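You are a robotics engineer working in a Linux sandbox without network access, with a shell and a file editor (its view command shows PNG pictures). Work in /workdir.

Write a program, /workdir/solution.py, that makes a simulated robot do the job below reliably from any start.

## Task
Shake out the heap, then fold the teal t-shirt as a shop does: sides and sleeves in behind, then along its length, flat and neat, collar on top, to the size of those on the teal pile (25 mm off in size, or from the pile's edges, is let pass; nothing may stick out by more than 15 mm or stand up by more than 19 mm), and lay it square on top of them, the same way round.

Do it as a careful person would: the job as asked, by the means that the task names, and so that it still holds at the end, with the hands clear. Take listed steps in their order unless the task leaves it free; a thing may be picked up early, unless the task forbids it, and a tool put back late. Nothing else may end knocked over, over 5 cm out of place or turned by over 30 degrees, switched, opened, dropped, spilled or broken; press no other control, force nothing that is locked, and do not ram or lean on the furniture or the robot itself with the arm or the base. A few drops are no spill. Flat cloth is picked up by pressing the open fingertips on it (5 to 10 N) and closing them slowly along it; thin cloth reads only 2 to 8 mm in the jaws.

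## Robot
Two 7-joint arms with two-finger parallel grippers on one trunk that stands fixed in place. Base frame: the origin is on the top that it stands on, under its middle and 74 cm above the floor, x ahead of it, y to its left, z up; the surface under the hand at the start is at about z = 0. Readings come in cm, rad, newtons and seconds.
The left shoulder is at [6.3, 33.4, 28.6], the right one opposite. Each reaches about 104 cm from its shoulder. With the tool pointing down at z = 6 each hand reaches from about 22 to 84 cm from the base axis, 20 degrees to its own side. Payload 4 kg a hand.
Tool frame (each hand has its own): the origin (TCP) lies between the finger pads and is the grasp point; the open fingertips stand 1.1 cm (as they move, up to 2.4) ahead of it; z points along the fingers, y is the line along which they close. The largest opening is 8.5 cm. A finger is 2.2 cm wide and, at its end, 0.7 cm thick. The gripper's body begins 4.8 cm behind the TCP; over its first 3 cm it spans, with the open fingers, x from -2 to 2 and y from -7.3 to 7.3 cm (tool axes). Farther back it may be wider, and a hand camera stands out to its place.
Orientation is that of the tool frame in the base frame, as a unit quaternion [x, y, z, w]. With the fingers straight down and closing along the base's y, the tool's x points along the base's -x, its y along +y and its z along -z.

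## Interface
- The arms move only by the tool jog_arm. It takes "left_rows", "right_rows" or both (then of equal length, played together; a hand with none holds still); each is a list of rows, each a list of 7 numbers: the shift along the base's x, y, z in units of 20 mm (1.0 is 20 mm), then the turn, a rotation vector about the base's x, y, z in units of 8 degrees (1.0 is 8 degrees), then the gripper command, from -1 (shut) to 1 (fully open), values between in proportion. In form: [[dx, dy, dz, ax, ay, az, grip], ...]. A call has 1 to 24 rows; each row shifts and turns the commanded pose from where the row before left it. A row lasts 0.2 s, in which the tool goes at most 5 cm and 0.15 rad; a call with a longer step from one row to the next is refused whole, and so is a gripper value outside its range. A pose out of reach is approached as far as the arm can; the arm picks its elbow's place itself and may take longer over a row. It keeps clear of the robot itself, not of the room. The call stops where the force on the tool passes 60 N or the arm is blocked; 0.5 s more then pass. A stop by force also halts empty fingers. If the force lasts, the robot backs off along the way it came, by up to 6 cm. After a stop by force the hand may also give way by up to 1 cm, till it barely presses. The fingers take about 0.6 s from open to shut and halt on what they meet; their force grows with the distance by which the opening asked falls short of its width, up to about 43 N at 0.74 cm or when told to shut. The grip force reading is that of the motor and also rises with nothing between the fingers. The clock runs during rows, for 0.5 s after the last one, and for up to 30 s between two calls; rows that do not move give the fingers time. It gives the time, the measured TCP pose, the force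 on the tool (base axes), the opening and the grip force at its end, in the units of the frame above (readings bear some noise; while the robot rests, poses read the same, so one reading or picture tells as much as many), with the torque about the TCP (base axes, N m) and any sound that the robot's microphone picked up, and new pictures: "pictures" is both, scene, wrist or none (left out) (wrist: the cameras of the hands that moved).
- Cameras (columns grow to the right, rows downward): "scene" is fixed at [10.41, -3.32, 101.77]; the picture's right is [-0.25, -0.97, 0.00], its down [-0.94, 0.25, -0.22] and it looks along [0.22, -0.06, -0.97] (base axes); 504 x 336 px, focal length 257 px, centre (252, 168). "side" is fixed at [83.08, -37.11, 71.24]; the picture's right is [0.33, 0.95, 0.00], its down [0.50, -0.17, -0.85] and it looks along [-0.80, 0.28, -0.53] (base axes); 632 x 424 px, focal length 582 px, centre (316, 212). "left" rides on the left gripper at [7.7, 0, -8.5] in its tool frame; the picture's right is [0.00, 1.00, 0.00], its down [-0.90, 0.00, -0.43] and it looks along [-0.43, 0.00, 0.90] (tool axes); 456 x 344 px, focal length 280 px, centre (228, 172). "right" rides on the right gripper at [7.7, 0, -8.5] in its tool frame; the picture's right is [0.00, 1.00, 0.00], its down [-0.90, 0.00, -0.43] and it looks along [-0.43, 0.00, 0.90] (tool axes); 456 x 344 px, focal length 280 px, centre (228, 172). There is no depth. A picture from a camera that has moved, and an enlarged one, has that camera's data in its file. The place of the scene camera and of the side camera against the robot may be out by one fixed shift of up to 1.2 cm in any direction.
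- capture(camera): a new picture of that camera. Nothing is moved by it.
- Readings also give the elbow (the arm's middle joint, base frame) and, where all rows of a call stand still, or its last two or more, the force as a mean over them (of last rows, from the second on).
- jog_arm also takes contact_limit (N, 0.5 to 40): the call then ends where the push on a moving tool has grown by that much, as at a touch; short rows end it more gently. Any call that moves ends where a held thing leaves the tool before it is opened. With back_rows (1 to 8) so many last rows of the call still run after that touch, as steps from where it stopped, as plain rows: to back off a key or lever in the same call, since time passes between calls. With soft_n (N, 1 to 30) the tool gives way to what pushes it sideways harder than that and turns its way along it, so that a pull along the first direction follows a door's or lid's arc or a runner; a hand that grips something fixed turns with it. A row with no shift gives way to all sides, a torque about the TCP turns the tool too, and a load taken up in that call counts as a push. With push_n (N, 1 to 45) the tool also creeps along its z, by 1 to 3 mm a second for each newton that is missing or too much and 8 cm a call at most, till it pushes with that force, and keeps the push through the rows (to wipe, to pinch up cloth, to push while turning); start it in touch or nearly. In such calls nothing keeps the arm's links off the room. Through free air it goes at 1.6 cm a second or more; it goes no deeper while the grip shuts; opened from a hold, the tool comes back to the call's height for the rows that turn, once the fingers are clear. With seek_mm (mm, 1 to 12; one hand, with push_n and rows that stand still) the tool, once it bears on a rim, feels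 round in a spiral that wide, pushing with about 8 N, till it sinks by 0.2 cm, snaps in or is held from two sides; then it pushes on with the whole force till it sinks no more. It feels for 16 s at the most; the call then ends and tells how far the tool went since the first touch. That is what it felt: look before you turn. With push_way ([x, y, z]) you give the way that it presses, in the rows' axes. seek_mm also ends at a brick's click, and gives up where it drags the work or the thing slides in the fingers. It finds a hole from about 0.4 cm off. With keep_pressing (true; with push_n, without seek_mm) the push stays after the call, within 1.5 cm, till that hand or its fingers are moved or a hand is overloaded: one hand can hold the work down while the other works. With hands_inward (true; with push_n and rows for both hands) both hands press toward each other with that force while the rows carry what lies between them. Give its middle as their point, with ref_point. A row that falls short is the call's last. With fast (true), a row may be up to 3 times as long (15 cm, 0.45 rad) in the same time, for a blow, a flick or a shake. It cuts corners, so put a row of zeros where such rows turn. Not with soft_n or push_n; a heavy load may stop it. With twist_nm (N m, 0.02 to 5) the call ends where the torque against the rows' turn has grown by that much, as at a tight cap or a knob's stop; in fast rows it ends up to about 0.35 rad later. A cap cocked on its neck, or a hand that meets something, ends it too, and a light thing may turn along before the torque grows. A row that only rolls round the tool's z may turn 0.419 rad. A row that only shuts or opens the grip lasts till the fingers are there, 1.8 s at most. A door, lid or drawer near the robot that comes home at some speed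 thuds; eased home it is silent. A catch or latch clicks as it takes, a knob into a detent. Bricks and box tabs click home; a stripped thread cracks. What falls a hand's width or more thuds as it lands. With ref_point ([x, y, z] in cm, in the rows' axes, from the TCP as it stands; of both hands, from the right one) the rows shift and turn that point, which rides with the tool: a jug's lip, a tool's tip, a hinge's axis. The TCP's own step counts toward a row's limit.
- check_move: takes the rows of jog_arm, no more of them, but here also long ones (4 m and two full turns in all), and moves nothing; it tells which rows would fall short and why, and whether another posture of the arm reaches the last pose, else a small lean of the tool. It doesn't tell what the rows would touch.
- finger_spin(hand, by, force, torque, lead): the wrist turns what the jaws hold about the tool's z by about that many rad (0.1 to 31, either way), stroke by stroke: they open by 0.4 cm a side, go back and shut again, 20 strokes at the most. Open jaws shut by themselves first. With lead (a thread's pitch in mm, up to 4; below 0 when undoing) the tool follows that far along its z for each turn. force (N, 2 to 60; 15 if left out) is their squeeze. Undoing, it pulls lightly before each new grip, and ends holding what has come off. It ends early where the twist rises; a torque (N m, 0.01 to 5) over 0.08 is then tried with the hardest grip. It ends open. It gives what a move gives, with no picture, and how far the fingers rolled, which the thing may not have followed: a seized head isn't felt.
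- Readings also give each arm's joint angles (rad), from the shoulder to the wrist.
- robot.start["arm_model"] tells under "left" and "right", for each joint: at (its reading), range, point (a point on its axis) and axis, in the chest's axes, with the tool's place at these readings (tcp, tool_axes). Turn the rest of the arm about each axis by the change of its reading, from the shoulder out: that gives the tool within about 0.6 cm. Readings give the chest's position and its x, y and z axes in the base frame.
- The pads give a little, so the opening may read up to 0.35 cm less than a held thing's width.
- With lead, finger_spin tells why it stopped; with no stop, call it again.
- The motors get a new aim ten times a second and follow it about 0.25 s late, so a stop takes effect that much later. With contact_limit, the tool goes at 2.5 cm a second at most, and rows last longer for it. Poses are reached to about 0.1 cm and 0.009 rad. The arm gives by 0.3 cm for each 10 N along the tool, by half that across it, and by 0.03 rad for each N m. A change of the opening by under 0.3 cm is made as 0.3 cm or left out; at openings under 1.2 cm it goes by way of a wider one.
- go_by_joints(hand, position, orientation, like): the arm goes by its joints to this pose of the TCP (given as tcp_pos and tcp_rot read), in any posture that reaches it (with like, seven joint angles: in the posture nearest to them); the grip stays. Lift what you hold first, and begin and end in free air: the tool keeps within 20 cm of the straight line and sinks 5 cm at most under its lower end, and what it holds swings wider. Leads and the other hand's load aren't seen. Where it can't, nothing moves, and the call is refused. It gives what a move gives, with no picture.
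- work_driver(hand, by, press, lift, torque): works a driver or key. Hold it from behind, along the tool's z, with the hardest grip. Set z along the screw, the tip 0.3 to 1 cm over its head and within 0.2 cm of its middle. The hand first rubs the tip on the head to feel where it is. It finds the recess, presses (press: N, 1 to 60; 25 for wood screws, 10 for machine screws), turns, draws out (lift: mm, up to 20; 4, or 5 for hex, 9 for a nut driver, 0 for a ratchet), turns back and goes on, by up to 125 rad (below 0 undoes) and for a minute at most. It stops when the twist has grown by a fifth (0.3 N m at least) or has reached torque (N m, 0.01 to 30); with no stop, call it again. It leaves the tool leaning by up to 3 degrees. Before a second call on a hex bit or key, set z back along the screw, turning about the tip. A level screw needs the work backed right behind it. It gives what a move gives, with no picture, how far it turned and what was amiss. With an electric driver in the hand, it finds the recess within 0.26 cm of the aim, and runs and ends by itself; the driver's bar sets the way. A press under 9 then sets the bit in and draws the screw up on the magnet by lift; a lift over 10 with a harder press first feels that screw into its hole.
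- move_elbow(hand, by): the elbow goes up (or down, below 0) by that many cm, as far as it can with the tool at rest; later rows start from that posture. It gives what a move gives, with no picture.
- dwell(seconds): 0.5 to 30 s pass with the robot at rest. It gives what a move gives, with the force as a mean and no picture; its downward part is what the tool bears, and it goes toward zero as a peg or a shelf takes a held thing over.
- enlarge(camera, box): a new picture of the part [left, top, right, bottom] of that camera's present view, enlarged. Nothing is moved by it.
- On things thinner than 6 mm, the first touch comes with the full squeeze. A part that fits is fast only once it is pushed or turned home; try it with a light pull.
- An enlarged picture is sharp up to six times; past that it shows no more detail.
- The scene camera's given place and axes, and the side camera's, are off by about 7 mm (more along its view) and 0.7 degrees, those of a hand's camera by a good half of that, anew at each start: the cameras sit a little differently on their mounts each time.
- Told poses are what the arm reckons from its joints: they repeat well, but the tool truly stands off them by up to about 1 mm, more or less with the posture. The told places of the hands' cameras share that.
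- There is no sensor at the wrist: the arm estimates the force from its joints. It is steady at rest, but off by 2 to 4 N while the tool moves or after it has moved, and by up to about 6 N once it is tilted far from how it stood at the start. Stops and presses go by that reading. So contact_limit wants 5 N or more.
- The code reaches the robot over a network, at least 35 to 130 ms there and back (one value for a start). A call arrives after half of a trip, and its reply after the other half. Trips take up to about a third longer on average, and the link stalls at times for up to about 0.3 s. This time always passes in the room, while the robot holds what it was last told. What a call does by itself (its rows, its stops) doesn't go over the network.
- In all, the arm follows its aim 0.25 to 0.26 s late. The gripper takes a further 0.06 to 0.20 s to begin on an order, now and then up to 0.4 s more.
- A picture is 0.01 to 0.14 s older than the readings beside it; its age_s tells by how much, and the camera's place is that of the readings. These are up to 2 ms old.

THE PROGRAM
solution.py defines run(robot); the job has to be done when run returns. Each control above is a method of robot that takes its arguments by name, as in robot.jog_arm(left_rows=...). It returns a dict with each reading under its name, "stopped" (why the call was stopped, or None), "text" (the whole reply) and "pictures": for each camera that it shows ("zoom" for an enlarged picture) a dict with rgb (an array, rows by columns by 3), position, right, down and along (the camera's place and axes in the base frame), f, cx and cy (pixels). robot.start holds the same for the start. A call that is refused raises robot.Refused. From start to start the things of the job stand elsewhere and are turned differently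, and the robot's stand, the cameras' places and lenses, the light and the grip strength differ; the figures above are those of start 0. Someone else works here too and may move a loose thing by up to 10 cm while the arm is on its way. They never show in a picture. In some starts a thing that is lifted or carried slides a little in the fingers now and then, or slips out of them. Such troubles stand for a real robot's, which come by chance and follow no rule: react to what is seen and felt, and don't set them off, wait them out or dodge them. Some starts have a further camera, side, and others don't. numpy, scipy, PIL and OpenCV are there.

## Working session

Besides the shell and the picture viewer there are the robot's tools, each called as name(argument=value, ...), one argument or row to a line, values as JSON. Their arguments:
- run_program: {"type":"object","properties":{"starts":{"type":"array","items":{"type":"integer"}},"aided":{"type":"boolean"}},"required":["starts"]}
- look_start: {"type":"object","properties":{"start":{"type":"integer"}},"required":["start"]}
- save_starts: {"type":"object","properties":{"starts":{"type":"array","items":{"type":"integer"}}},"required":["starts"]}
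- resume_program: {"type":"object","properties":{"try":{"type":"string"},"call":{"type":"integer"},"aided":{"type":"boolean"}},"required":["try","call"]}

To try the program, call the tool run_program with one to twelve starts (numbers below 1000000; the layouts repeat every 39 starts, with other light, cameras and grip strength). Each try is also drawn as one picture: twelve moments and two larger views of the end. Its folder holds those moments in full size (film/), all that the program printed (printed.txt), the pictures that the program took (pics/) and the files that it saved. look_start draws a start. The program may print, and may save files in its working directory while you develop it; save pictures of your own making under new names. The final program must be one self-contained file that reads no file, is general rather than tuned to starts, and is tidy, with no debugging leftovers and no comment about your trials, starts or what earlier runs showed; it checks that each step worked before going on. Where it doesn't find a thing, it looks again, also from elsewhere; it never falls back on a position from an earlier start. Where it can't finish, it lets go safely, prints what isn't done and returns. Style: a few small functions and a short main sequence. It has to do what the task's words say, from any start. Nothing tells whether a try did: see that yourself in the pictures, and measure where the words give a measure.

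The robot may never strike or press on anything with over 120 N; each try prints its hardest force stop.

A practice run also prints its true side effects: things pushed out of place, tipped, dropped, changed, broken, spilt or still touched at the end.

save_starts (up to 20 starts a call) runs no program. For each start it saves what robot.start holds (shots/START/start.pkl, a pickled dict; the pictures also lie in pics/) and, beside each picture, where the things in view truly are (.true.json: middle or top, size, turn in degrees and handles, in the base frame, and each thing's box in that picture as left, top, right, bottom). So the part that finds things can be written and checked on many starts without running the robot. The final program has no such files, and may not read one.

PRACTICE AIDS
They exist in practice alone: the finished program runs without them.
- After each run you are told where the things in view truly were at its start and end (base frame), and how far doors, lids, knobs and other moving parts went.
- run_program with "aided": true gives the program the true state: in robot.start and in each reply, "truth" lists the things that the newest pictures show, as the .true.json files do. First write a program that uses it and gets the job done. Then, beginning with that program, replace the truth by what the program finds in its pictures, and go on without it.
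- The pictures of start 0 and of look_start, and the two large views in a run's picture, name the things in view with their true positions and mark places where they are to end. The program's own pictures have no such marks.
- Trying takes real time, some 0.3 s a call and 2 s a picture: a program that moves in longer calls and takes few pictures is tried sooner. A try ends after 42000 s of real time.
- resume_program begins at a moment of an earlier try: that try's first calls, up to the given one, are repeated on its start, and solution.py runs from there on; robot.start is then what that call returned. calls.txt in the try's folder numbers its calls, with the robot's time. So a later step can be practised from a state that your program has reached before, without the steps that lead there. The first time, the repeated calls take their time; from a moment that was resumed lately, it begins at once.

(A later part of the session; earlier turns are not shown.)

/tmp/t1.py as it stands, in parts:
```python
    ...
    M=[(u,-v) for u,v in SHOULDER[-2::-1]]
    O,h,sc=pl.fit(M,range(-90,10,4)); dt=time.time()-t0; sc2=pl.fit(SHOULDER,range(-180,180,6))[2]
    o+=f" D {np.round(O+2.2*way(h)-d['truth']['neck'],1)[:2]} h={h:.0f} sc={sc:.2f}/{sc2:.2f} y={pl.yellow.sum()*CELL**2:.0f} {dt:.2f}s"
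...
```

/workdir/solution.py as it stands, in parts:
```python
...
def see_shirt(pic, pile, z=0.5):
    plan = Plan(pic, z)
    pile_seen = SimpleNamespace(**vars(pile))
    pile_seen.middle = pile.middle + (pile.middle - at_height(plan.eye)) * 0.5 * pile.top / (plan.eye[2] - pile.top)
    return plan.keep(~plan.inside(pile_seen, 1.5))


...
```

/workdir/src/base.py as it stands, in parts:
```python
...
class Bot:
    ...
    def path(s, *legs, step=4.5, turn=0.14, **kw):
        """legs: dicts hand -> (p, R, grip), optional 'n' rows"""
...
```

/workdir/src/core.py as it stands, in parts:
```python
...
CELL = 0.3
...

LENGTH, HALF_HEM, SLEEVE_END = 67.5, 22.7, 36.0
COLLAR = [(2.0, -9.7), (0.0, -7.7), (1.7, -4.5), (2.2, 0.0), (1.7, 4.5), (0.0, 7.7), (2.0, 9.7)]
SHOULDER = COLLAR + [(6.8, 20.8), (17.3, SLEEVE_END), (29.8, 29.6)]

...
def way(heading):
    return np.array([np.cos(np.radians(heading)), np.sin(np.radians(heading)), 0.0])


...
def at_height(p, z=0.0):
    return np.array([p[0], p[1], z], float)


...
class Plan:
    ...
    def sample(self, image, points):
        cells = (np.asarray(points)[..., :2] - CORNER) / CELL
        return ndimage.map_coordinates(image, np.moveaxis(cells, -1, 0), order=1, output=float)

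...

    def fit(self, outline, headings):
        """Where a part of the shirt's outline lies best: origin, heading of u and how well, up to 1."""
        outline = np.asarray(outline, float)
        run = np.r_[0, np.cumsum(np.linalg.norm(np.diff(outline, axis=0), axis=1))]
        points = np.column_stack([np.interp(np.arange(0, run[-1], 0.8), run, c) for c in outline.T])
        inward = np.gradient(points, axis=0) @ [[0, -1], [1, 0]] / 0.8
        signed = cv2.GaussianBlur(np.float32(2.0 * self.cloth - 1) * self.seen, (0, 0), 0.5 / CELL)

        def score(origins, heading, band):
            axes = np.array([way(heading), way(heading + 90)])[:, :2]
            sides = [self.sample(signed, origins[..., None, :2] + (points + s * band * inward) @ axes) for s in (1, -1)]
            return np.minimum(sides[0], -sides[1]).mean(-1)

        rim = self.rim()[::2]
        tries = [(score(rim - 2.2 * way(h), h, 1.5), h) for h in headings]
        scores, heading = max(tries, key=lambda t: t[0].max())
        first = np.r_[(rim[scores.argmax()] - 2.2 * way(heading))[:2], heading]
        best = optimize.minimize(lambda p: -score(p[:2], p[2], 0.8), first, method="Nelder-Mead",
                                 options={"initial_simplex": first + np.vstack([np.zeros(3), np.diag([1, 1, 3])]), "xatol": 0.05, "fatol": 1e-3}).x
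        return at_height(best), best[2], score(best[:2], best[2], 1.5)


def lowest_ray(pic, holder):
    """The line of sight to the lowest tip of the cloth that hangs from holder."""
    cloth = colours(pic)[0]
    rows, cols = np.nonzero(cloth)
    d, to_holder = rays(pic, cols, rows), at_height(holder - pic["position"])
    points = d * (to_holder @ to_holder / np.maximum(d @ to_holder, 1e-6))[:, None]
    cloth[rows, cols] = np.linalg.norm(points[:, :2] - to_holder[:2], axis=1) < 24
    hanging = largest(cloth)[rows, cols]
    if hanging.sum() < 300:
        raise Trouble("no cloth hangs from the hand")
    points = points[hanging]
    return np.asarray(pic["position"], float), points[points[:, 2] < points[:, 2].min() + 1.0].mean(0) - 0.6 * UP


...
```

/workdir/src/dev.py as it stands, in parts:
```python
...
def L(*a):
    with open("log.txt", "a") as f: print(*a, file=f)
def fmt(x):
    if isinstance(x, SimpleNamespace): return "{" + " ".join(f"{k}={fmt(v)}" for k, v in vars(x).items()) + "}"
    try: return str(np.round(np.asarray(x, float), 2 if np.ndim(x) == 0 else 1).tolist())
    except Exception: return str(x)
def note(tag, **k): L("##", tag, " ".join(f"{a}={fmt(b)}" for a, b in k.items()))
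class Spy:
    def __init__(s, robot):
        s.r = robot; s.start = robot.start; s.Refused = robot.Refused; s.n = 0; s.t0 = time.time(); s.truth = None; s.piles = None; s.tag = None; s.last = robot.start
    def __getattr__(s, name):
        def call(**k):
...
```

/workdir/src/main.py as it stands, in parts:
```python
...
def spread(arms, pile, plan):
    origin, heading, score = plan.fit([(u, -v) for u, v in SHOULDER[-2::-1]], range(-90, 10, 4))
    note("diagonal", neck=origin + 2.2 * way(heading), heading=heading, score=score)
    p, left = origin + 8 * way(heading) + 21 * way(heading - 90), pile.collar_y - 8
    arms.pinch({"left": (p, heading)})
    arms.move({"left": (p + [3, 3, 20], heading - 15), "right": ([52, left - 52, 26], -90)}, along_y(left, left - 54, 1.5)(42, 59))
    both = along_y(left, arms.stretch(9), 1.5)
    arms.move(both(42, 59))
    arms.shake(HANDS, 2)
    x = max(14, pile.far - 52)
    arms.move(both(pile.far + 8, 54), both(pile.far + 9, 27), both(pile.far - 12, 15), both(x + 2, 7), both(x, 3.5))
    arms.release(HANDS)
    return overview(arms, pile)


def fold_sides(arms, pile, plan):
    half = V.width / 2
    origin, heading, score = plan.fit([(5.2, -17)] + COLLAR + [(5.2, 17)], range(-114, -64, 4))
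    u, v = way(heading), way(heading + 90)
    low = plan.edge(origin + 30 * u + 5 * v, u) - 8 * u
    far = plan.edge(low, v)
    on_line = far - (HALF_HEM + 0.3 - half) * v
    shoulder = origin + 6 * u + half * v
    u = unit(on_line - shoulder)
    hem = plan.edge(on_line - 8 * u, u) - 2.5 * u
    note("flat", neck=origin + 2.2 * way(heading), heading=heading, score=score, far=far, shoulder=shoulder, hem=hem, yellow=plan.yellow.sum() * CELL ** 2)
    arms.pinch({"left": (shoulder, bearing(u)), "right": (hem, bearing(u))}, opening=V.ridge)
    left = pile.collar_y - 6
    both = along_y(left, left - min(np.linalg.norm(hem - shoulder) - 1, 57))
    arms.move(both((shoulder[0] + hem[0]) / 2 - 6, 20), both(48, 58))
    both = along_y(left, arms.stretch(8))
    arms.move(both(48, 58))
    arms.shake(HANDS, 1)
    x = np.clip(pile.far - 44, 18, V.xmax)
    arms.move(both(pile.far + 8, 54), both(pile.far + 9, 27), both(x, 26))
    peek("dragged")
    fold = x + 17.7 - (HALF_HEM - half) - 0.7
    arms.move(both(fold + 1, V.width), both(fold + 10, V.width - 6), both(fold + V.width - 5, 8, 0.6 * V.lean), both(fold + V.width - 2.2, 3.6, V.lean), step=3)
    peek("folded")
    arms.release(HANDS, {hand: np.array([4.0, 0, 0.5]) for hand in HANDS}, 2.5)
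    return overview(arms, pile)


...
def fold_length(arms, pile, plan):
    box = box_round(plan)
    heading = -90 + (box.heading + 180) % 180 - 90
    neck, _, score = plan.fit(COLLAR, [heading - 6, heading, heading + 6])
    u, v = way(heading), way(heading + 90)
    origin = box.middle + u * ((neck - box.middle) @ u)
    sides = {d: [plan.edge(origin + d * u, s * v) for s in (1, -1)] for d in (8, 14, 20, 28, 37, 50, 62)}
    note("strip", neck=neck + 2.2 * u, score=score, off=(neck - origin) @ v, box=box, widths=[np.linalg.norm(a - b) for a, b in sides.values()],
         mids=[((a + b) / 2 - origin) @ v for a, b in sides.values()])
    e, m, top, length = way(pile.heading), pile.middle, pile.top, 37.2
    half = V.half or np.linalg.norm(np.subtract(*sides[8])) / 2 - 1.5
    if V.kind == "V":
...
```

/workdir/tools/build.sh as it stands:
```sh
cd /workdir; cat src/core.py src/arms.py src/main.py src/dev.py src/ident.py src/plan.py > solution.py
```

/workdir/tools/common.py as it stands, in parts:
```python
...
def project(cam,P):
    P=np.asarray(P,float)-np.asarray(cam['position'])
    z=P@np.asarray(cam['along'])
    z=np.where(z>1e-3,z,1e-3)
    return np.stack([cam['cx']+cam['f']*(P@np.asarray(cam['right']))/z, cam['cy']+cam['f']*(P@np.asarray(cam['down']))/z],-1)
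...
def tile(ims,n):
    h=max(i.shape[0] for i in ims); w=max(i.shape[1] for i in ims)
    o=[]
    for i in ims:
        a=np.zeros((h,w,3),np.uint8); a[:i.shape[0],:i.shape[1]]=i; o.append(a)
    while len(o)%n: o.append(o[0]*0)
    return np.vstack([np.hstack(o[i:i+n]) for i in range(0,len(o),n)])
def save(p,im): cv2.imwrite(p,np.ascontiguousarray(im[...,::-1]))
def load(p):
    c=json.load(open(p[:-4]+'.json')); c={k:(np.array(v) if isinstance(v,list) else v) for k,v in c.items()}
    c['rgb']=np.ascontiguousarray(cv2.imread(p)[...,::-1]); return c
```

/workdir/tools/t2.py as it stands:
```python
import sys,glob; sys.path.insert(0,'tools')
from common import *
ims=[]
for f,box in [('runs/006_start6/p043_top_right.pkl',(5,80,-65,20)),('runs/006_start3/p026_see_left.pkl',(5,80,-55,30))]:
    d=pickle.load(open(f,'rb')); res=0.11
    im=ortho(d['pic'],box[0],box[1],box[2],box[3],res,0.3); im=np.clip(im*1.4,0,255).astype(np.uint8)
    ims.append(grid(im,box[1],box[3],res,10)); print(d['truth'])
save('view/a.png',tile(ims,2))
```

View /workdir/view/a.png

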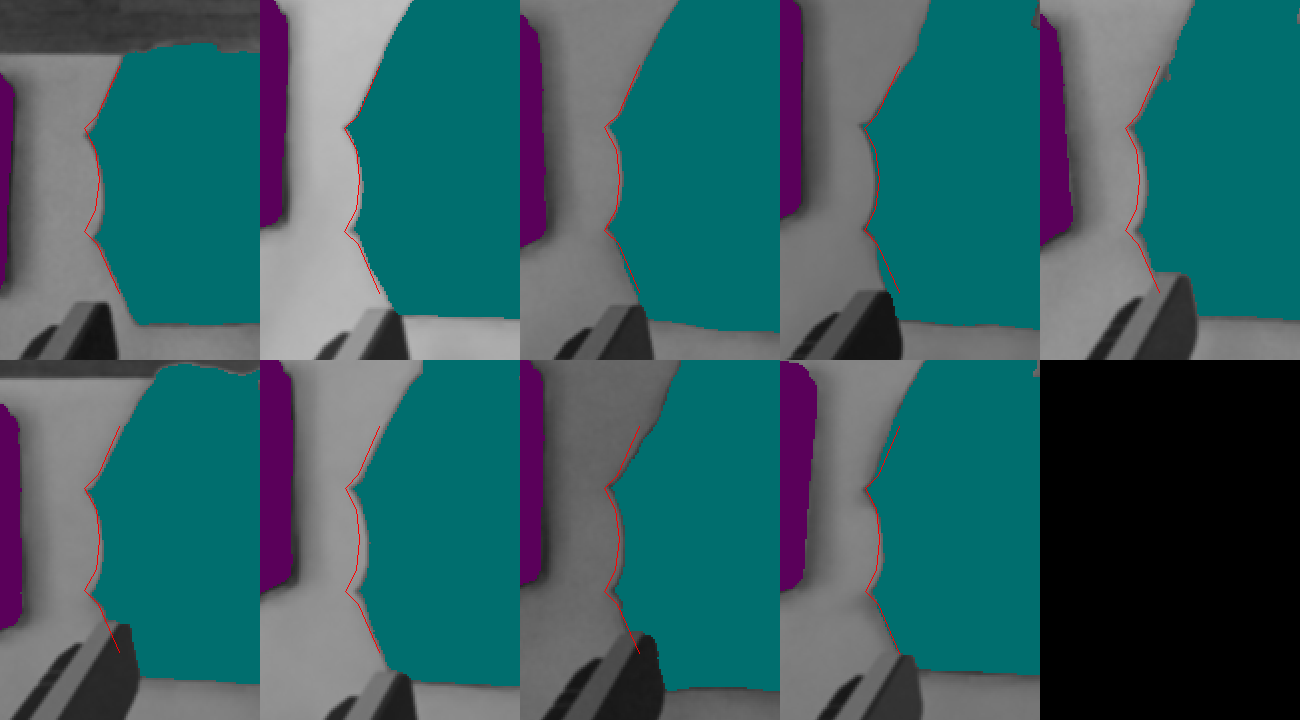

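```bash
cd /workdir; python - <<'E'
s=open('src/core.py').read()
old=s[s.index('    def fit('):s.index('def lowest_ray')]
new='''    def fit(self, outline, headings):
        """Where a part of the shirt's outline lies best: origin, heading of u and how well, up to 1."""
        outline = np.asarray(outline, float)
        run = np.r_[0, np.cumsum(np.linalg.norm(np.diff(outline, axis=0), axis=1))]
        points = np.column_stack([np.interp(np.linspace(0, run[-1], int(run[-1] / 0.7)), run, c) for c in outline.T])
        inward = np.gradient(points, axis=0) @ [[0, -1], [1, 0]] / 0.7
        depth = CELL * (ndimage.distance_transform_edt(self.cloth) - ndimage.distance_transform_edt(~self.cloth))
        depth = ndimage.gaussian_filter(depth, 1)

        def score(origins, heading):
            axes = np.array([way(heading), way(heading + 90)])[:, :2]
            on, within = (self.sample(depth, origins[..., None, :2] + (points + s * inward) @ axes) for s in (0, 1))
            return (np.clip(2 * (within - on), 0, 1) / (1 + (on / 0.7) ** 2)).mean(-1)

        rim, found = self.rim(), []
        for heading in headings:
            origins = rim - 2.2 * way(heading)
            scores = score(origins, heading)
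            found.append((scores.max(), np.r_[origins[scores.argmax(), :2], heading]))
        first = max(found, key=lambda f: f[0])[1]
        best = optimize.minimize(lambda p: -score(p[:2], p[2]), first, method="Nelder-Mead",
                                 options={"initial_simplex": first + np.vstack([np.zeros(3), np.diag([0.5, 0.5, 2])]), "xatol": 0.05, "fatol": 1e-3})
        return at_height(best.x), best.x[2], -best.fun


'''
s=s.replace(old,new); open('src/core.py','w').write(s)
s=open('src/main.py').read()
s=s.replace("[(5.2, -17)] + COLLAR + [(5.2, 17)], range(-114, -64, 4)","[(3.5, -13)] + COLLAR + [(4.3, 15)], range(-111, -66, 3)").replace("range(-90, 10, 4)","range(-90, 10, 3)").replace("[heading - 6, heading, heading + 6]","heading + np.arange(-9, 10, 3)")
open('src/main.py','w').write(s)
E
sh tools/build.sh; python /tmp/t2.py | cut -c1-150 | grep -v pile; sed -i 's/range(-90,10,4)/range(-90,10,3)/; s/range(-180,180,6)/range(-180,180,4)/' /tmp/t1.py;  python /tmp/t1.py | sed 's/heap.*D/D/'
```

```text
0 truth [37.5, -2.3, 0.2] [[15.5, -67.3, 0.9], [55.4, -66.8, 1.4]]
    flat neck=[36.5, -3.2, 0.0] heading=-85.72 score=0.86 far=[56.6, -56.8, 0.0] shoulder=[50.5, -5.9, 0.0] hem=[47.0, -63.1, 0.0] yellow=61.47
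   truth [51.1, 0.8, 0.2]
    strip neck=[50.3, -0.1, 0.0] score=0.79 off=5.75 box={middle=[44.5, -31.0, 0.0] heading=90.0 length=66.9 width=25.5} widths=[24.4, 25.0, 24.9, 25.
1 truth [41.4, 6.2, 0.2] [[20.6, -60.3, 0.3], [62.7, -59.0, 0.8]]
    flat neck=[41.5, 5.7, 0.0] heading=-87.36 score=0.87 far=[64.4, -50.0, 0.0] shoulder=[55.4, 2.5, 0.0] hem=[55.1, -56.5, 0.0] yellow=51.39
5 truth [42.7, 14.9, 0.2] [[19.6, -49.3, 0.5], [59.8, -51.7, 0.5]]
    flat neck=[43.0, 14.3, 0.0] heading=-90.4 score=0.88 far=[62.3, -42.1, 0.0] shoulder=[56.7, 10.4, 0.0] hem=[52.6, -48.4, 0.0] yellow=52.11
6 truth [42.5, 15.7, 0.2] [[20.2, -49.0, 0.2], [62.6, -48.6, 1.3]]
    flat neck=[42.3, 16.0, 0.0] heading=-90.71 score=0.84 far=[64.1, -39.5, 0.0] shoulder=[56.0, 12.0, 0.0] hem=[54.8, -44.8, 0.0] yellow=59.13
   truth [48.7, 15.1, 0.2]
    strip neck=[48.3, 15.4, 0.0] score=0.84 off=-3.16 box={middle=[50.6, -17.3, 0.0] heading=88.49 length=68.4 width=30.05} widths=[29.7, 29.4, 27.7, 
7 truth [38.3, 5.7, 0.2] [[15.0, -58.3, 0.2], [57.0, -59.0, 1.3]]
    flat neck=[38.2, 4.4, 0.0] heading=-87.92 score=0.83 far=[59.0, -48.9, 0.0] shoulder=[52.1, 1.1, 0.0] hem=[49.4, -55.3, 0.0] yellow=59.85
12 truth [37.4, 5.0, 0.2] [[15.2, -59.2, 0.2], [56.3, -59.6, 1.5]]
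    flat neck=[36.9, 4.3, 0.0] heading=-88.62 score=0.92 far=[57.8, -49.7, 0.0] shoulder=[50.7, 0.8, 0.0] hem=[48.3, -55.6, 0.0] yellow=51.3
23 truth [41.9, -3.9, 0.2] [[21.1, -68.0, 0.2], [61.9, -68.1, 1.4]]
    flat neck=[41.7, -5.4, 0.0] heading=-87.77 score=0.84 far=[63.2, -59.4, 0.0] shoulder=[55.6, -8.7, 0.0] hem=[53.8, -66.1, 0.0] yellow=59.76
   truth [56.4, -4.5, 0.2]
    strip neck=[56.3, -6.2, 0.0] score=0.93 off=0.14 box={middle=[55.4, -37.8, 0.0] heading=88.57 length=68.0 width=32.1} widths=[31.4, 30.1, 28.3, 27
28 truth [38.4, -0.5, 0.2] [[16.8, -65.0, 0.4], [57.5, -65.3, 1.4]]
    flat neck=[38.1, -1.5, 0.0] heading=-89.44 score=0.83 far=[59.0, -57.1, 0.0] shoulder=[51.9, -5.2, 0.0] hem=[49.5, -62.8, 0.0] yellow=58.41
   truth [51.6, 0.7, 0.2]
    strip neck=[52.9, -0.4, 0.0] score=0.75 off=2.01 box={middle=[50.5, -32.1, 0.0] heading=89.41 length=67.6 width=31.6} widths=[30.7, 29.5, 28.0, 26
34 truth [40.2, -3.9, 0.2] [[19.1, -68.2, 0.2], [60.1, -67.8, 1.2]]
    flat neck=[40.4, -4.4, 0.0] heading=-84.6 score=0.79 far=[61.7, -57.4, 0.0] shoulder=[54.4, -6.9, 0.0] hem=[52.3, -64.0, 0.0] yellow=55.62
0 D [ 0.2 -0.1] h=-38 sc=0.82/0.61 y=4 0.12s far=57.0 right=-72.9
1 D [-0.3 -0.2] h=-41 sc=0.80/0.59 y=35 0.12s far=72.9 right=-67.8
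3 D [7.6 8. ] h=-42 sc=0.64/0.62 y=46 0.12s far=72.3 right=-57.9
5 D [1.1 0.4] h=-34 sc=0.89/0.77 y=40 0.13s far=72.9 right=-58.2
6 D [-0.6 -0. ] h=-43 sc=0.79/0.64 y=53 0.13s far=73.2 right=-56.7
7 D [ 0.1 -0.4] h=-39 sc=0.86/0.65 y=29 0.12s far=67.5 right=-67.8
9 D [-0.3 -0.8] h=-40 sc=0.83/0.62 y=27 0.12s far=67.2 right=-72.9
12 D [ 0.4 -0.1] h=-38 sc=0.83/0.62 y=16 0.11s far=61.8 right=-67.5
16 D [ 0.1 -0.4] h=-39 sc=0.85/0.63 y=24 0.12s far=72.6 right=-67.8
23 D [ 0.4 -0.7] h=-41 sc=0.83/0.63 y=55 0.13s far=72.3 right=-79.2
28 D [-0.4 -1.1] h=-38 sc=0.86/0.62 y=40 0.12s far=67.8 right=-73.8
34 D [-0.  -0.5] h=-40 sc=0.85/0.63 y=48 0.12s far=72.0 right=-77.7
```

```bash
cd /workdir; python tools/pk.py view/b.png 4 1.0 raw 'runs/007*/*see_left.pkl'
```

```text
(no output)
```

View /workdir/view/b.png

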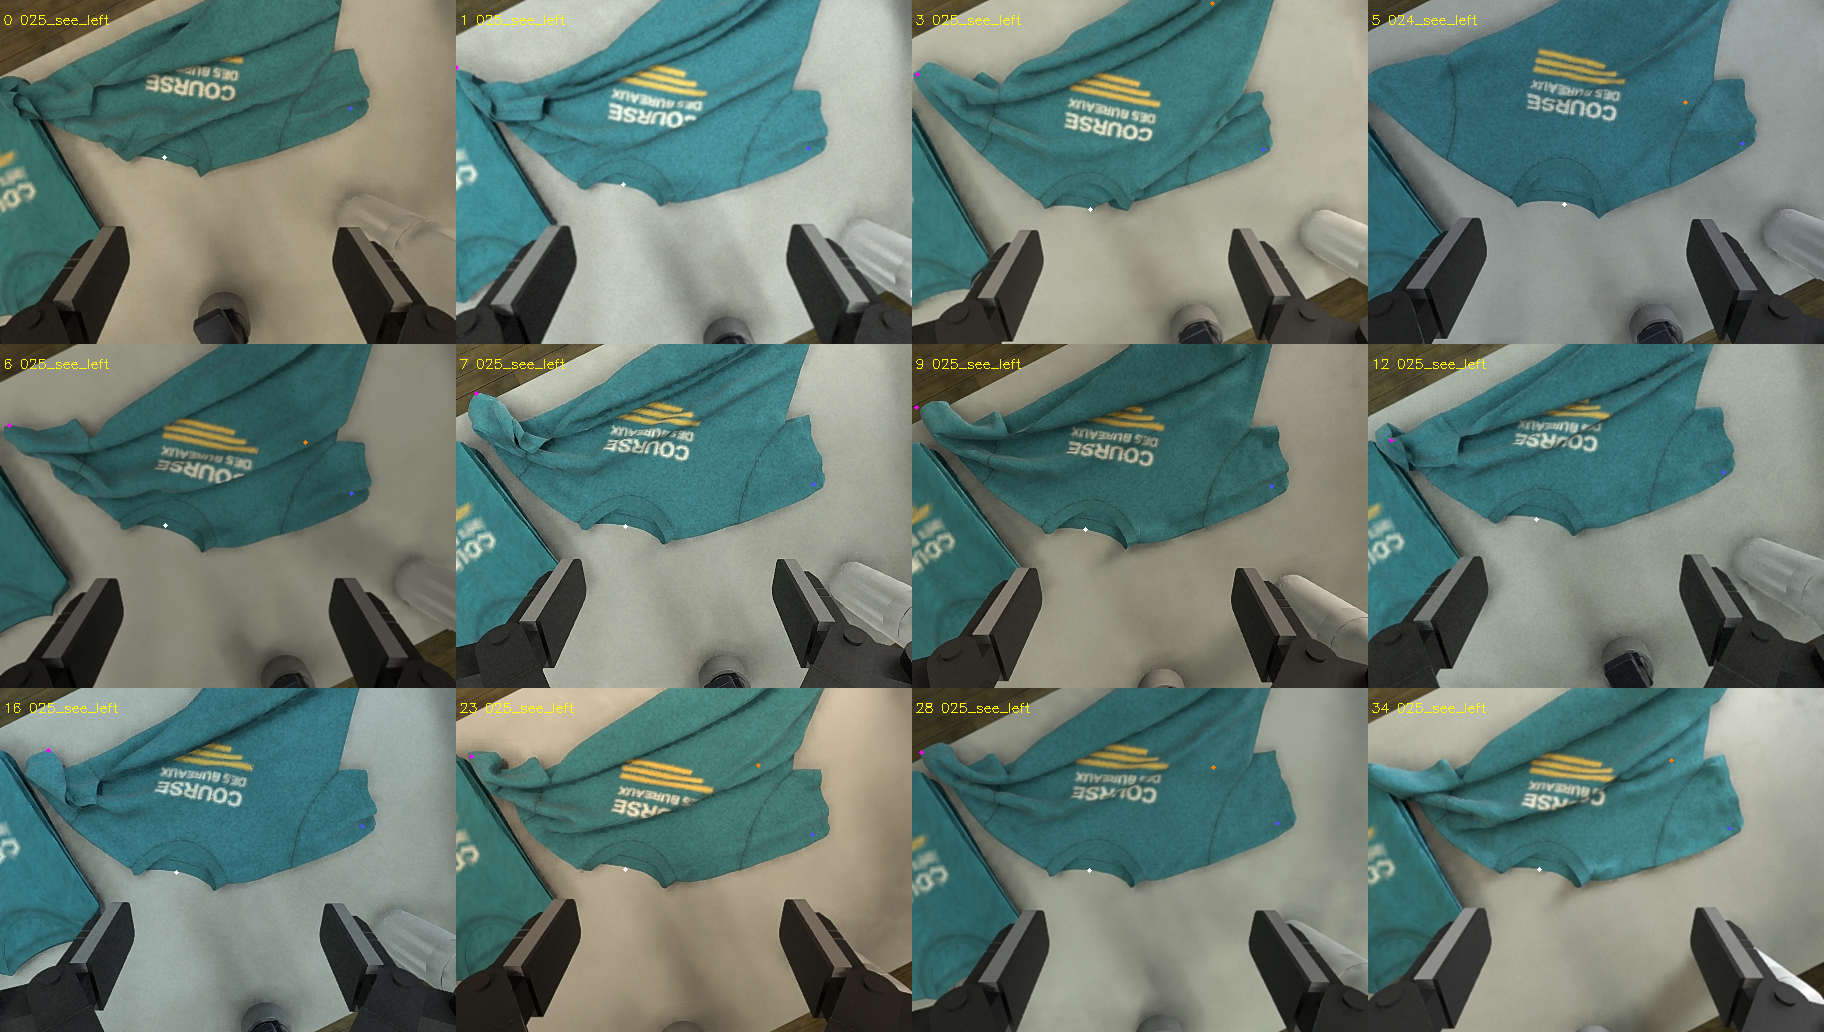

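```bash
cd /workdir; python - <<'E'
s=open('src/core.py').read()
s=s.replace("origins = rim - 2.2 * way(heading)","origins = rim - points[len(points) // 2] @ [way(heading), way(heading + 90)]")
open('src/core.py','w').write(s)
E
sh tools/build.sh; cat > /tmp/t3.py <<'E'
import sys,glob,pickle,time,os; sys.path.insert(0,'tools')
from common import *
exec(open('solution.py').read())
ld=lambda p:pickle.load(open(glob.glob(p)[0],'rb'))
ims=[]
for s in (0,1,3,5,6,7,9,12,16,23,28,34):
    R=f'runs/007_start{s}/'; tr=json.load(open(f'shots/{s}/pics/000_scene.true.json'))['things'][1]
    pile=SimpleNamespace(middle=at_height(tr['centre']),heading=tr['yaw']-90,length=37.2,width=28.6,top=3.9)
    d=ld(R+'*see_left.pkl'); pl=see_shirt(d['pic'],pile); im=d['pic']['rgb'].copy(); o=''
    for T,col in ((SHOULDER[:-1],(255,0,0)),([(4.5,15.5),(6.8,20.8),(16.5,34.8),(18.5,35.2),(29.8,29.6),(28.2,25.5)],(255,255,0))):
        M=[(u,-v) for u,v in T[::-1]]; O,h,sc=pl.fit(M,range(-90,10,3)); f=lambda u,v:project(d['pic'],O+u*way(h)+v*way(h+90))
        cv2.polylines(im,[np.int32([f(*p) for p in M])],False,col,1); cv2.circle(im,tuple(np.int32(f(8,-21)).tolist()),3,col,-1); o+=f' {sc:.2f} h={h:.0f}'
    print(s,o); ims.append(im[:260])
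save('view/a.png',tile(ims,4))
E
python /tmp/t3.py
```

```text
0  0.82 h=-38 0.73 h=-40
1  0.80 h=-41 0.77 h=-39
3  0.64 h=-42 0.74 h=-40
5  0.89 h=-34 0.84 h=-34
6  0.65 h=-38 0.74 h=-41
7  0.86 h=-39 0.84 h=-39
9  0.83 h=-40 0.78 h=-39
12  0.83 h=-38 0.79 h=-38
16  0.85 h=-39 0.77 h=-40
23  0.83 h=-41 0.79 h=-41
28  0.86 h=-38 0.77 h=-38
34  0.85 h=-40 0.77 h=-39
```

View /workdir/view/a.png

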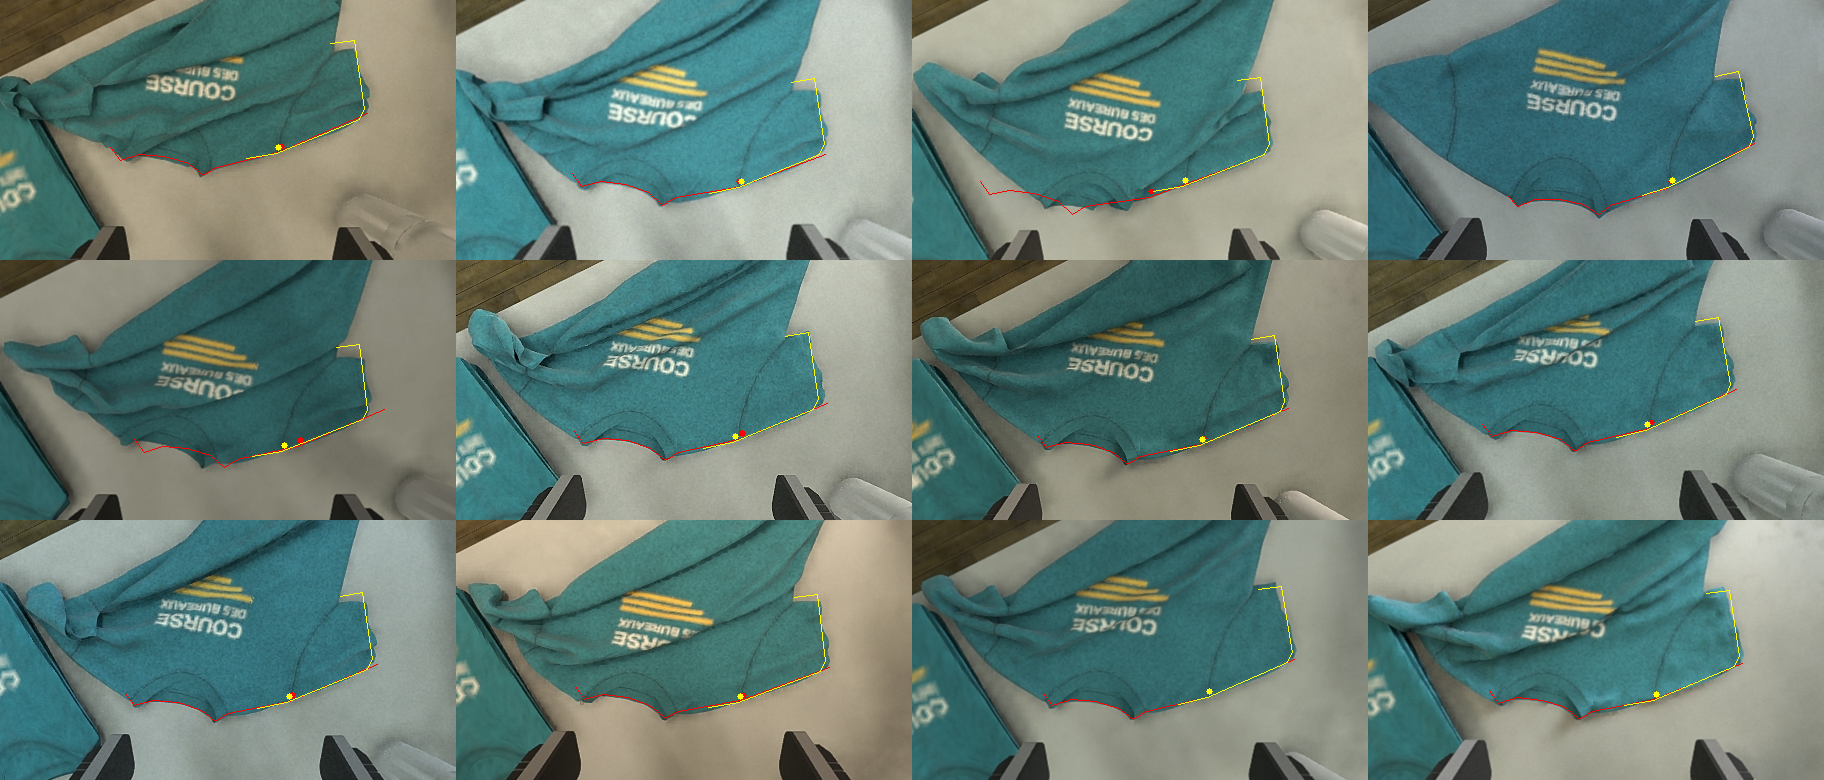

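```bash
cd /workdir; python - <<'E'
s=open('src/core.py').read()
s=s.replace("origins = rim - points[len(points) // 2] @ [way(heading), way(heading + 90)]","origins = np.concatenate([rim - p @ [way(heading), way(heading + 90)] for p in points[5::12]])")
s=s.replace("rim, found = self.rim(), []","rim, found = self.rim()[::2], []")
s=s.replace("SHOULDER = COLLAR + [(6.8, 20.8), (17.3, SLEEVE_END), (29.8, 29.6)]","SLEEVE = [(28.2, -25.5), (29.8, -29.6), (18.5, -35.2), (16.5, -34.8), (6.8, -20.8), (4.5, -15.5)]").replace("LENGTH, HALF_HEM, SLEEVE_END = 67.5, 22.7, 36.0","LENGTH, HALF_HEM = 67.5, 22.7")
open('src/core.py','w').write(s)
s=open('src/main.py').read()
s=s.replace("[(u, -v) for u, v in SHOULDER[-2::-1]]","SLEEVE").replace("origin + 8 * way(heading) + 21 * way(heading - 90), pile.collar_y - 8","origin + 8.8 * way(heading) + 21 * way(heading - 90), pile.collar_y - 8.5")
open('src/main.py','w').write(s)
E
sh tools/build.sh; python /tmp/t2.py | grep -E "flat|truth|strip" | cut -c1-80; sed -i 's/((SHOULDER\[:-1\],(255,0,0)),(/((/; s/(255,255,0))):/(255,255,0)),):/' /tmp/t3.py; time python /tmp/t3.py | tr '\n' ';'; python tools/fake.py 0 8 1 13 19 7 23 30 | grep -v "42, 43"
```

```text
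0 truth [37.5, -2.3, 0.2] [[15.5, -67.3, 0.9], [55.4, -66.8, 1.4]]
    flat neck=[36.5, -3.2, 0.0] heading=-85.7 score=0.86 far=[56.6, -56.8, 0.0] 
   truth [51.1, 0.8, 0.2]
    strip neck=[49.0, 0.1, 0.0] score=0.78 off=4.44 box={middle=[44.5, -31.0, 0.
1 truth [41.4, 6.2, 0.2] [[20.6, -60.3, 0.3], [62.7, -59.0, 0.8]]
    flat neck=[41.5, 5.7, 0.0] heading=-87.36 score=0.87 far=[64.4, -50.0, 0.0] 
5 truth [42.7, 14.9, 0.2] [[19.6, -49.3, 0.5], [59.8, -51.7, 0.5]]
    flat neck=[57.4, 11.7, 0.0] heading=-109.52 score=0.66 far=[61.4, -48.1, 0.0
6 truth [42.5, 15.7, 0.2] [[20.2, -49.0, 0.2], [62.6, -48.6, 1.3]]
    flat neck=[62.6, 9.9, 0.0] heading=-110.69 score=0.62 far=[64.1, -45.3, 0.0]
   truth [48.7, 15.1, 0.2]
    strip neck=[48.4, 15.4, 0.0] score=0.84 off=-3.16 box={middle=[50.6, -17.3, 
7 truth [38.3, 5.7, 0.2] [[15.0, -58.3, 0.2], [57.0, -59.0, 1.3]]
    flat neck=[38.2, 4.4, 0.0] heading=-87.92 score=0.83 far=[59.0, -48.9, 0.0] 
12 truth [37.4, 5.0, 0.2] [[15.2, -59.2, 0.2], [56.3, -59.6, 1.5]]
    flat neck=[36.9, 4.3, 0.0] heading=-88.61 score=0.92 far=[57.8, -49.7, 0.0] 
23 truth [41.9, -3.9, 0.2] [[21.1, -68.0, 0.2], [61.9, -68.1, 1.4]]
    flat neck=[41.7, -5.4, 0.0] heading=-87.8 score=0.84 far=[63.2, -59.4, 0.0] 
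   truth [56.4, -4.5, 0.2]
    strip neck=[56.3, -6.2, 0.0] score=0.93 off=0.14 box={middle=[55.4, -37.8, 0
28 truth [38.4, -0.5, 0.2] [[16.8, -65.0, 0.4], [57.5, -65.3, 1.4]]
    flat neck=[38.1, -1.5, 0.0] heading=-89.44 score=0.83 far=[59.0, -57.1, 0.0]
   truth [51.6, 0.7, 0.2]
    strip neck=[51.1, -0.2, 0.0] score=0.73 off=0.23 box={middle=[50.5, -32.1, 0
34 truth [40.2, -3.9, 0.2] [[19.1, -68.2, 0.2], [60.1, -67.8, 1.2]]
    flat neck=[40.3, -4.4, 0.0] heading=-84.63 score=0.79 far=[61.7, -57.5, 0.0]
0  0.73 h=-40;1  0.77 h=-40;3  0.74 h=-40;5  0.84 h=-34;6  0.74 h=-41;7  0.84 h=-39;9  0.78 h=-39;12  0.79 h=-38;16  0.77 h=-40;23  0.79 h=-41;28  0.77 h=-38;34  0.77 h=-39;start 0 time 175 fold_length
start 8 time 199 fold_length
start 1 time 180 fold_length
start 13 time 195 fold_length
start 19 time 181 fold_length
start 7 time 178 fold_length
start 23 time 176 fold_length
start 30 time 174 fold_length
real	0m3.359s
user	0m3.499s
sys	0m0.078s
```

```bash
cd /workdir; sed -i 's/self.rim()\[::2\], \[\]/self.rim(), []/; s/points\[5::12\]/points[7::16]/' src/core.py; sh tools/build.sh; time python /tmp/t2.py | grep -E "flat|strip" | cut -c1-62;  python /tmp/t3.py | tr '\n' ';'
```

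```text
    flat neck=[36.5, -3.2, 0.0] heading=-85.73 score=0.86 far=
    strip neck=[50.3, -0.1, 0.0] score=0.79 off=5.73 box={midd
    flat neck=[41.5, 5.7, 0.0] heading=-87.38 score=0.87 far=[
    flat neck=[43.0, 14.3, 0.0] heading=-90.38 score=0.88 far=
    flat neck=[42.3, 16.0, 0.0] heading=-90.7 score=0.84 far=[
    strip neck=[48.3, 15.4, 0.0] score=0.84 off=-3.16 box={mid
    flat neck=[38.2, 4.4, 0.0] heading=-87.94 score=0.83 far=[
    flat neck=[36.9, 4.3, 0.0] heading=-88.63 score=0.92 far=[
    flat neck=[41.7, -5.4, 0.0] heading=-87.75 score=0.84 far=
    strip neck=[56.3, -6.2, 0.0] score=0.93 off=0.16 box={midd
    flat neck=[38.1, -1.5, 0.0] heading=-89.47 score=0.83 far=
    strip neck=[51.1, -0.2, 0.0] score=0.73 off=0.24 box={midd
    flat neck=[40.4, -4.4, 0.0] heading=-84.59 score=0.79 far=
0  0.73 h=-40;1  0.77 h=-39;3  0.74 h=-40;5  0.84 h=-35;6  0.74 h=-41;7  0.84 h=-39;9  0.78 h=-39;12  0.79 h=-38;16  0.77 h=-40;23  0.79 h=-41;28  0.77 h=-38;34  0.77 h=-39;
real	0m1.956s
user	0m2.029s
sys	0m0.162s
```

```bash
cd /workdir; python - <<'E'
s=open('src/dev.py').read()
s=s.replace('''def note(tag, **k): L("##", tag, " ".join(f"{a}={fmt(b)}" for a, b in k.items()))''','''def note(tag, **k):
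    L("##", tag, " ".join(f"{a}={fmt(b)}" for a, b in k.items()))
    if tag == "pile":
        L("## true", [(t["centre"], t["yaw"]) for t in SPY.piles or []])
        k["pile"].top = float(np.clip(k["pile"].top, 3.5, 4.3))''')
open('src/dev.py','w').write(s)
E
sh tools/build.sh; python tools/fake.py 0
```

```text
start 0 time 175 fold_length
```

run_program(
  starts=[0,8,1,13,19,7,23,30,25,6,21,36],
  aided=true,
)

```text
start 0: the program ran to its end; ended at 240 s after 118 calls; force stops 0; side effects: none; picture: runs/008_start0/film.png
truly, at the start (base frame, cm): teal t-shirt middle [18.2, -11.7, 4.4], its own corners (two of the hem, then the upper outer ends) [[27.6, -12.3, 0.4], [16.8, -13.4, 0.2], [28.1, -0.2, 1.2], [24.0, -18.6, 0.1]], the middle of its top edge [7.7, -6.9, 0.4], 12% lying open; folded teal t-shirt middle [36.9, 24.4, 2.9], turned 90.0 degrees; folded teal t-shirt middle [35.1, 25.3, 0.9], turned 87.0 degrees
truly, at the end (base frame, cm): teal t-shirt middle [39.5, 25.7, 5.5], its own corners (two of the hem, then the upper outer ends) [[33.5, 13.8, 4.2], [36.6, 35.3, 4.1], [32.6, 33.9, 4.9], [36.8, 17.7, 7.2]], the middle of its top edge [18.8, 24.6, 4.1], 32% lying open; folded teal t-shirt middle [36.8, 24.4, 2.9], turned 90.0 degrees; folded teal t-shirt middle [35.1, 25.3, 0.9], turned 87.0 degrees

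start 8: the program ran to its end; ended at 16 s after 6 calls; force stops 0; side effects: none; picture: runs/008_start8/film.png
truly, at the start (base frame, cm): teal t-shirt middle [57.8, -12.2, 4.4], its own corners (two of the hem, then the upper outer ends) [[57.0, -2.8, 0.3], [59.6, -13.2, 0.2], [45.2, -4.1, 1.2], [63.7, -5.3, 0.1]], the middle of its top edge [54.6, -23.1, 0.5], 12% lying open
truly, at the end (base frame, cm): teal t-shirt middle [57.8, -12.2, 4.4], its own corners (two of the hem, then the upper outer ends) [[57.0, -2.8, 0.3], [59.6, -13.2, 0.2], [45.2, -4.1, 1.2], [63.7, -5.3, 0.1]], the middle of its top edge [54.6, -23.1, 0.5], 12% lying open
trouble the pile is not in sight

start 1: the program ran to its end; ended at 143 s after 57 calls; force stops 0; side effects: run shirt is still touched; picture: runs/008_start1/film.png
truly, at the start (base frame, cm): teal t-shirt middle [26.4, -3.8, 4.4], its own corners (two of the hem, then the upper outer ends) [[35.8, -2.7, 0.4], [25.4, -5.8, 0.2], [34.0, 9.3, 1.2], [33.4, -9.6, 0.1]], the middle of its top edge [15.2, -1.0, 0.4], 12% lying open; folded teal t-shirt middle [50.3, 30.3, 2.9], turned 89.0 degrees; folded teal t-shirt middle [48.6, 31.2, 0.9], turned 86.0 degrees
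truly, at the end (base frame, cm): teal t-shirt middle [46.4, -53.8, 13.5], its own corners (two of the hem, then the upper outer ends) [[55.2, -61.4, 18.7], [51.2, -64.4, 45.8], [55.2, -57.7, 0.1], [38.1, -38.3, 0.3]], the middle of its top edge [52.2, -32.8, 0.2], 31% lying open
trouble the left hand holds no cloth

start 13: the program ran to its end; ended at 275 s after 132 calls; force stops 0; side effects: none; picture: runs/008_start13/film.png
truly, at the start (base frame, cm): teal t-shirt middle [53.2, -28.8, 4.4], its own corners (two of the hem, then the upper outer ends) [[54.0, -38.2, 0.3], [51.4, -27.8, 0.2], [65.8, -36.9, 1.2], [47.3, -35.7, 0.1]], the middle of its top edge [56.4, -17.9, 0.5], 12% lying open; folded teal t-shirt middle [49.8, 22.4, 2.9], turned 97.0 degrees; folded teal t-shirt middle [48.1, 22.3, 0.9], turned 94.0 degrees
truly, at the end (base frame, cm): teal t-shirt middle [51.8, 22.7, 5.2], its own corners (two of the hem, then the upper outer ends) [[41.0, 8.0, 4.1], [43.8, 36.8, 0.2], [49.1, 31.0, 4.4], [52.4, 13.1, 4.8]], the middle of its top edge [31.2, 20.2, 4.1], 34% lying open; folded teal t-shirt middle [49.8, 22.4, 2.9], turned 97.0 degrees; folded teal t-shirt middle [48.1, 22.3, 0.9], turned 94.0 degrees

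start 19: the program ran to its end; ended at 16 s after 6 calls; force stops 0; side effects: none; picture: runs/008_start19/film.png
truly, at the start (base frame, cm): teal t-shirt middle [17.0, 4.4, 4.4], its own corners (two of the hem, then the upper outer ends) [[26.3, 2.4, 0.4], [15.5, 2.9, 0.2], [28.5, 14.4, 1.2], [21.8, -3.3, 0.1]], the middle of its top edge [7.4, 10.7, 0.4], 12% lying open; folded teal t-shirt middle [41.4, 40.4, 2.9], turned 93.0 degrees; folded teal t-shirt middle [39.7, 40.7, 0.9], turned 91.0 degrees
truly, at the end (base frame, cm): teal t-shirt middle [17.0, 4.4, 4.4], its own corners (two of the hem, then the upper outer ends) [[26.3, 2.4, 0.4], [15.5, 2.9, 0.2], [28.5, 14.4, 1.2], [21.8, -3.3, 0.1]], the middle of its top edge [7.4, 10.7, 0.4], 12% lying open
trouble the pile is not in sight

start 7: the program ran to its end; ended at 261 s after 120 calls; force stops 0; side effects: none; picture: runs/008_start7/film.png
truly, at the start (base frame, cm): teal t-shirt middle [21.0, -4.1, 4.4], its own corners (two of the hem, then the upper outer ends) [[30.4, -3.1, 0.4], [19.9, -6.0, 0.2], [28.8, 8.9, 1.2], [27.9, -10.0, 0.1]], the middle of its top edge [9.8, -1.0, 0.4], 12% lying open; folded teal t-shirt middle [44.4, 30.3, 2.9], turned 96.0 degrees; folded teal t-shirt middle [42.8, 30.3, 0.9], turned 93.0 degrees
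truly, at the end (base frame, cm): teal t-shirt middle [36.9, 25.2, 6.0], its own corners (two of the hem, then the upper outer ends) [[39.4, 8.3, 0.2], [47.4, 30.8, 4.3], [29.1, 42.7, 5.1], [28.1, 18.5, 2.6]], the middle of its top edge [34.7, 30.1, 9.1], 18% lying open; folded teal t-shirt middle [44.4, 30.3, 2.9], turned 96.0 degrees; folded teal t-shirt middle [42.8, 30.3, 0.9], turned 93.0 degrees

start 23: the program ran to its end; ended at 238 s after 108 calls; force stops 0; side effects: run shirt is still touched; picture: runs/008_start23/film.png
truly, at the start (base frame, cm): teal t-shirt middle [34.7, -15.7, 4.4], its own corners (two of the hem, then the upper outer ends) [[43.9, -17.9, 0.4], [33.1, -17.2, 0.2], [46.5, -6.2, 1.2], [39.3, -23.6, 0.1]], the middle of its top edge [25.3, -9.1, 0.4], 12% lying open; folded teal t-shirt middle [50.3, 20.2, 2.9], turned 92.0 degrees; folded teal t-shirt middle [48.5, 20.8, 0.9], turned 89.0 degrees
truly, at the end (base frame, cm): teal t-shirt middle [49.0, 15.9, 9.4], its own corners (two of the hem, then the upper outer ends) [[46.6, 5.0, 1.2], [51.5, 34.9, 1.4], [44.6, 31.6, 6.3], [41.3, -6.3, 1.4]], the middle of its top edge [34.9, 14.0, 25.0], 34% lying open; folded teal t-shirt middle [50.3, 20.2, 2.9], turned 92.0 degrees; folded teal t-shirt middle [48.5, 20.8, 0.9], turned 89.0 degrees
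trouble stopped in row 5 (left hand): the arm was blocked; the commanded pose is now the measured one

start 30: the program ran to its end; ended at 240 s after 115 calls; force stops 0; side effects: none; picture: runs/008_start30/film.png
truly, at the start (base frame, cm): teal t-shirt middle [28.5, -6.2, 4.4], its own corners (two of the hem, then the upper outer ends) [[37.6, -3.8, 0.4], [27.8, -8.3, 0.2], [34.3, 7.8, 1.2], [36.2, -11.0, 0.1]], the middle of its top edge [17.1, -4.9, 0.4], 12% lying open; folded teal t-shirt middle [48.3, 29.9, 2.9], turned 81.0 degrees; folded teal t-shirt middle [46.9, 31.1, 0.9], turned 79.0 degrees
truly, at the end (base frame, cm): teal t-shirt middle [39.6, 16.2, 4.4], its own corners (two of the hem, then the upper outer ends) [[43.5, -1.4, 0.5], [49.6, 20.5, 4.1], [34.6, 27.3, 6.1], [33.7, 1.2, 0.1]], the middle of its top edge [31.6, 18.1, 3.6], 24% lying open; folded teal t-shirt middle [48.3, 29.9, 2.9], turned 81.0 degrees; folded teal t-shirt middle [46.9, 31.1, 0.9], turned 79.0 degrees

start 25: the program ran to its end; ended at 19 s after 6 calls; force stops 0; side effects: none; picture: runs/008_start25/film.png
truly, at the start (base frame, cm): teal t-shirt middle [48.2, -13.9, 4.4], its own corners (two of the hem, then the upper outer ends) [[49.0, -23.2, 0.3], [46.4, -12.8, 0.2], [60.7, -21.9, 1.2], [42.3, -20.7, 0.1]], the middle of its top edge [51.4, -2.9, 0.5], 12% lying open
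truly, at the end (base frame, cm): teal t-shirt middle [48.2, -13.9, 4.4], its own corners (two of the hem, then the upper outer ends) [[49.0, -23.2, 0.3], [46.4, -12.8, 0.2], [60.7, -21.9, 1.2], [42.3, -20.7, 0.1]], the middle of its top edge [51.4, -2.9, 0.5], 12% lying open
trouble the pile is not in sight

start 6: the program ran to its end; ended at 246 s after 112 calls; force stops 0; side effects: none; picture: runs/008_start6/film.png
truly, at the start (base frame, cm): teal t-shirt middle [25.0, 5.4, 4.4], its own corners (two of the hem, then the upper outer ends) [[34.4, 5.2, 0.4], [23.7, 3.6, 0.2], [34.3, 17.3, 1.2], [31.2, -1.3, 0.1]], the middle of its top edge [14.3, 9.6, 0.4], 12% lying open; folded teal t-shirt middle [52.2, 39.5, 2.9], turned 91.0 degrees; folded teal t-shirt middle [50.4, 40.1, 0.9], turned 89.0 degrees
truly, at the end (base frame, cm): teal t-shirt middle [53.8, 34.8, 5.1], its own corners (two of the hem, then the upper outer ends) [[43.5, 27.3, 5.1], [44.3, 40.8, 5.6], [46.1, 41.4, 5.9], [49.2, 20.7, 0.1]], the middle of its top edge [34.4, 37.9, 4.1], 32% lying open; folded teal t-shirt middle [52.2, 39.5, 2.9], turned 91.0 degrees; folded teal t-shirt middle [50.4, 40.1, 0.9], turned 89.0 degrees

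start 21: the program ran to its end; ended at 144 s after 58 calls; force stops 0; side effects: run shirt is still touched; picture: runs/008_start21/film.png
truly, at the start (base frame, cm): teal t-shirt middle [22.0, -16.5, 4.4], its own corners (two of the hem, then the upper outer ends) [[31.3, -18.2, 0.4], [20.5, -18.1, 0.2], [33.1, -6.2, 1.2], [27.1, -24.1, 0.1]], the middle of its top edge [12.2, -10.5, 0.4], 12% lying open; folded teal t-shirt middle [39.0, 20.0, 2.9], turned 86.0 degrees
truly, at the end (base frame, cm): teal t-shirt middle [48.2, -82.2, 19.1], its own corners (two of the hem, then the upper outer ends) [[57.5, -86.4, 20.3], [51.9, -77.7, 51.0], [50.6, -87.5, 5.5], [46.0, -99.7, -7.0]], the middle of its top edge [49.2, -73.7, 1.4], 9% lying open
trouble the left hand holds no cloth

start 36: the program ran to its end; ended at 185 s after 78 calls; force stops 0; side effects: run shirt is still touched; picture: runs/008_start36/film.png
truly, at the start (base frame, cm): teal t-shirt middle [29.3, -16.4, 4.4], its own corners (two of the hem, then the upper outer ends) [[38.7, -17.3, 0.4], [27.9, -18.1, 0.2], [39.5, -5.2, 1.2], [35.0, -23.5, 0.1]], the middle of its top edge [19.0, -11.3, 0.4], 12% lying open; folded teal t-shirt middle [52.2, 19.8, 2.9], turned 92.0 degrees; folded teal t-shirt middle [50.4, 20.3, 0.9], turned 90.0 degrees
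truly, at the end (base frame, cm): teal t-shirt middle [46.2, -35.5, 0.8], its own corners (two of the hem, then the upper outer ends) [[46.5, -64.9, 0.2], [51.0, -70.3, 0.2], [44.9, -19.6, 0.5], [54.5, -20.0, 0.1]], the middle of its top edge [46.9, -6.7, 0.2], 53% lying open
trouble the left hand holds no cloth
```

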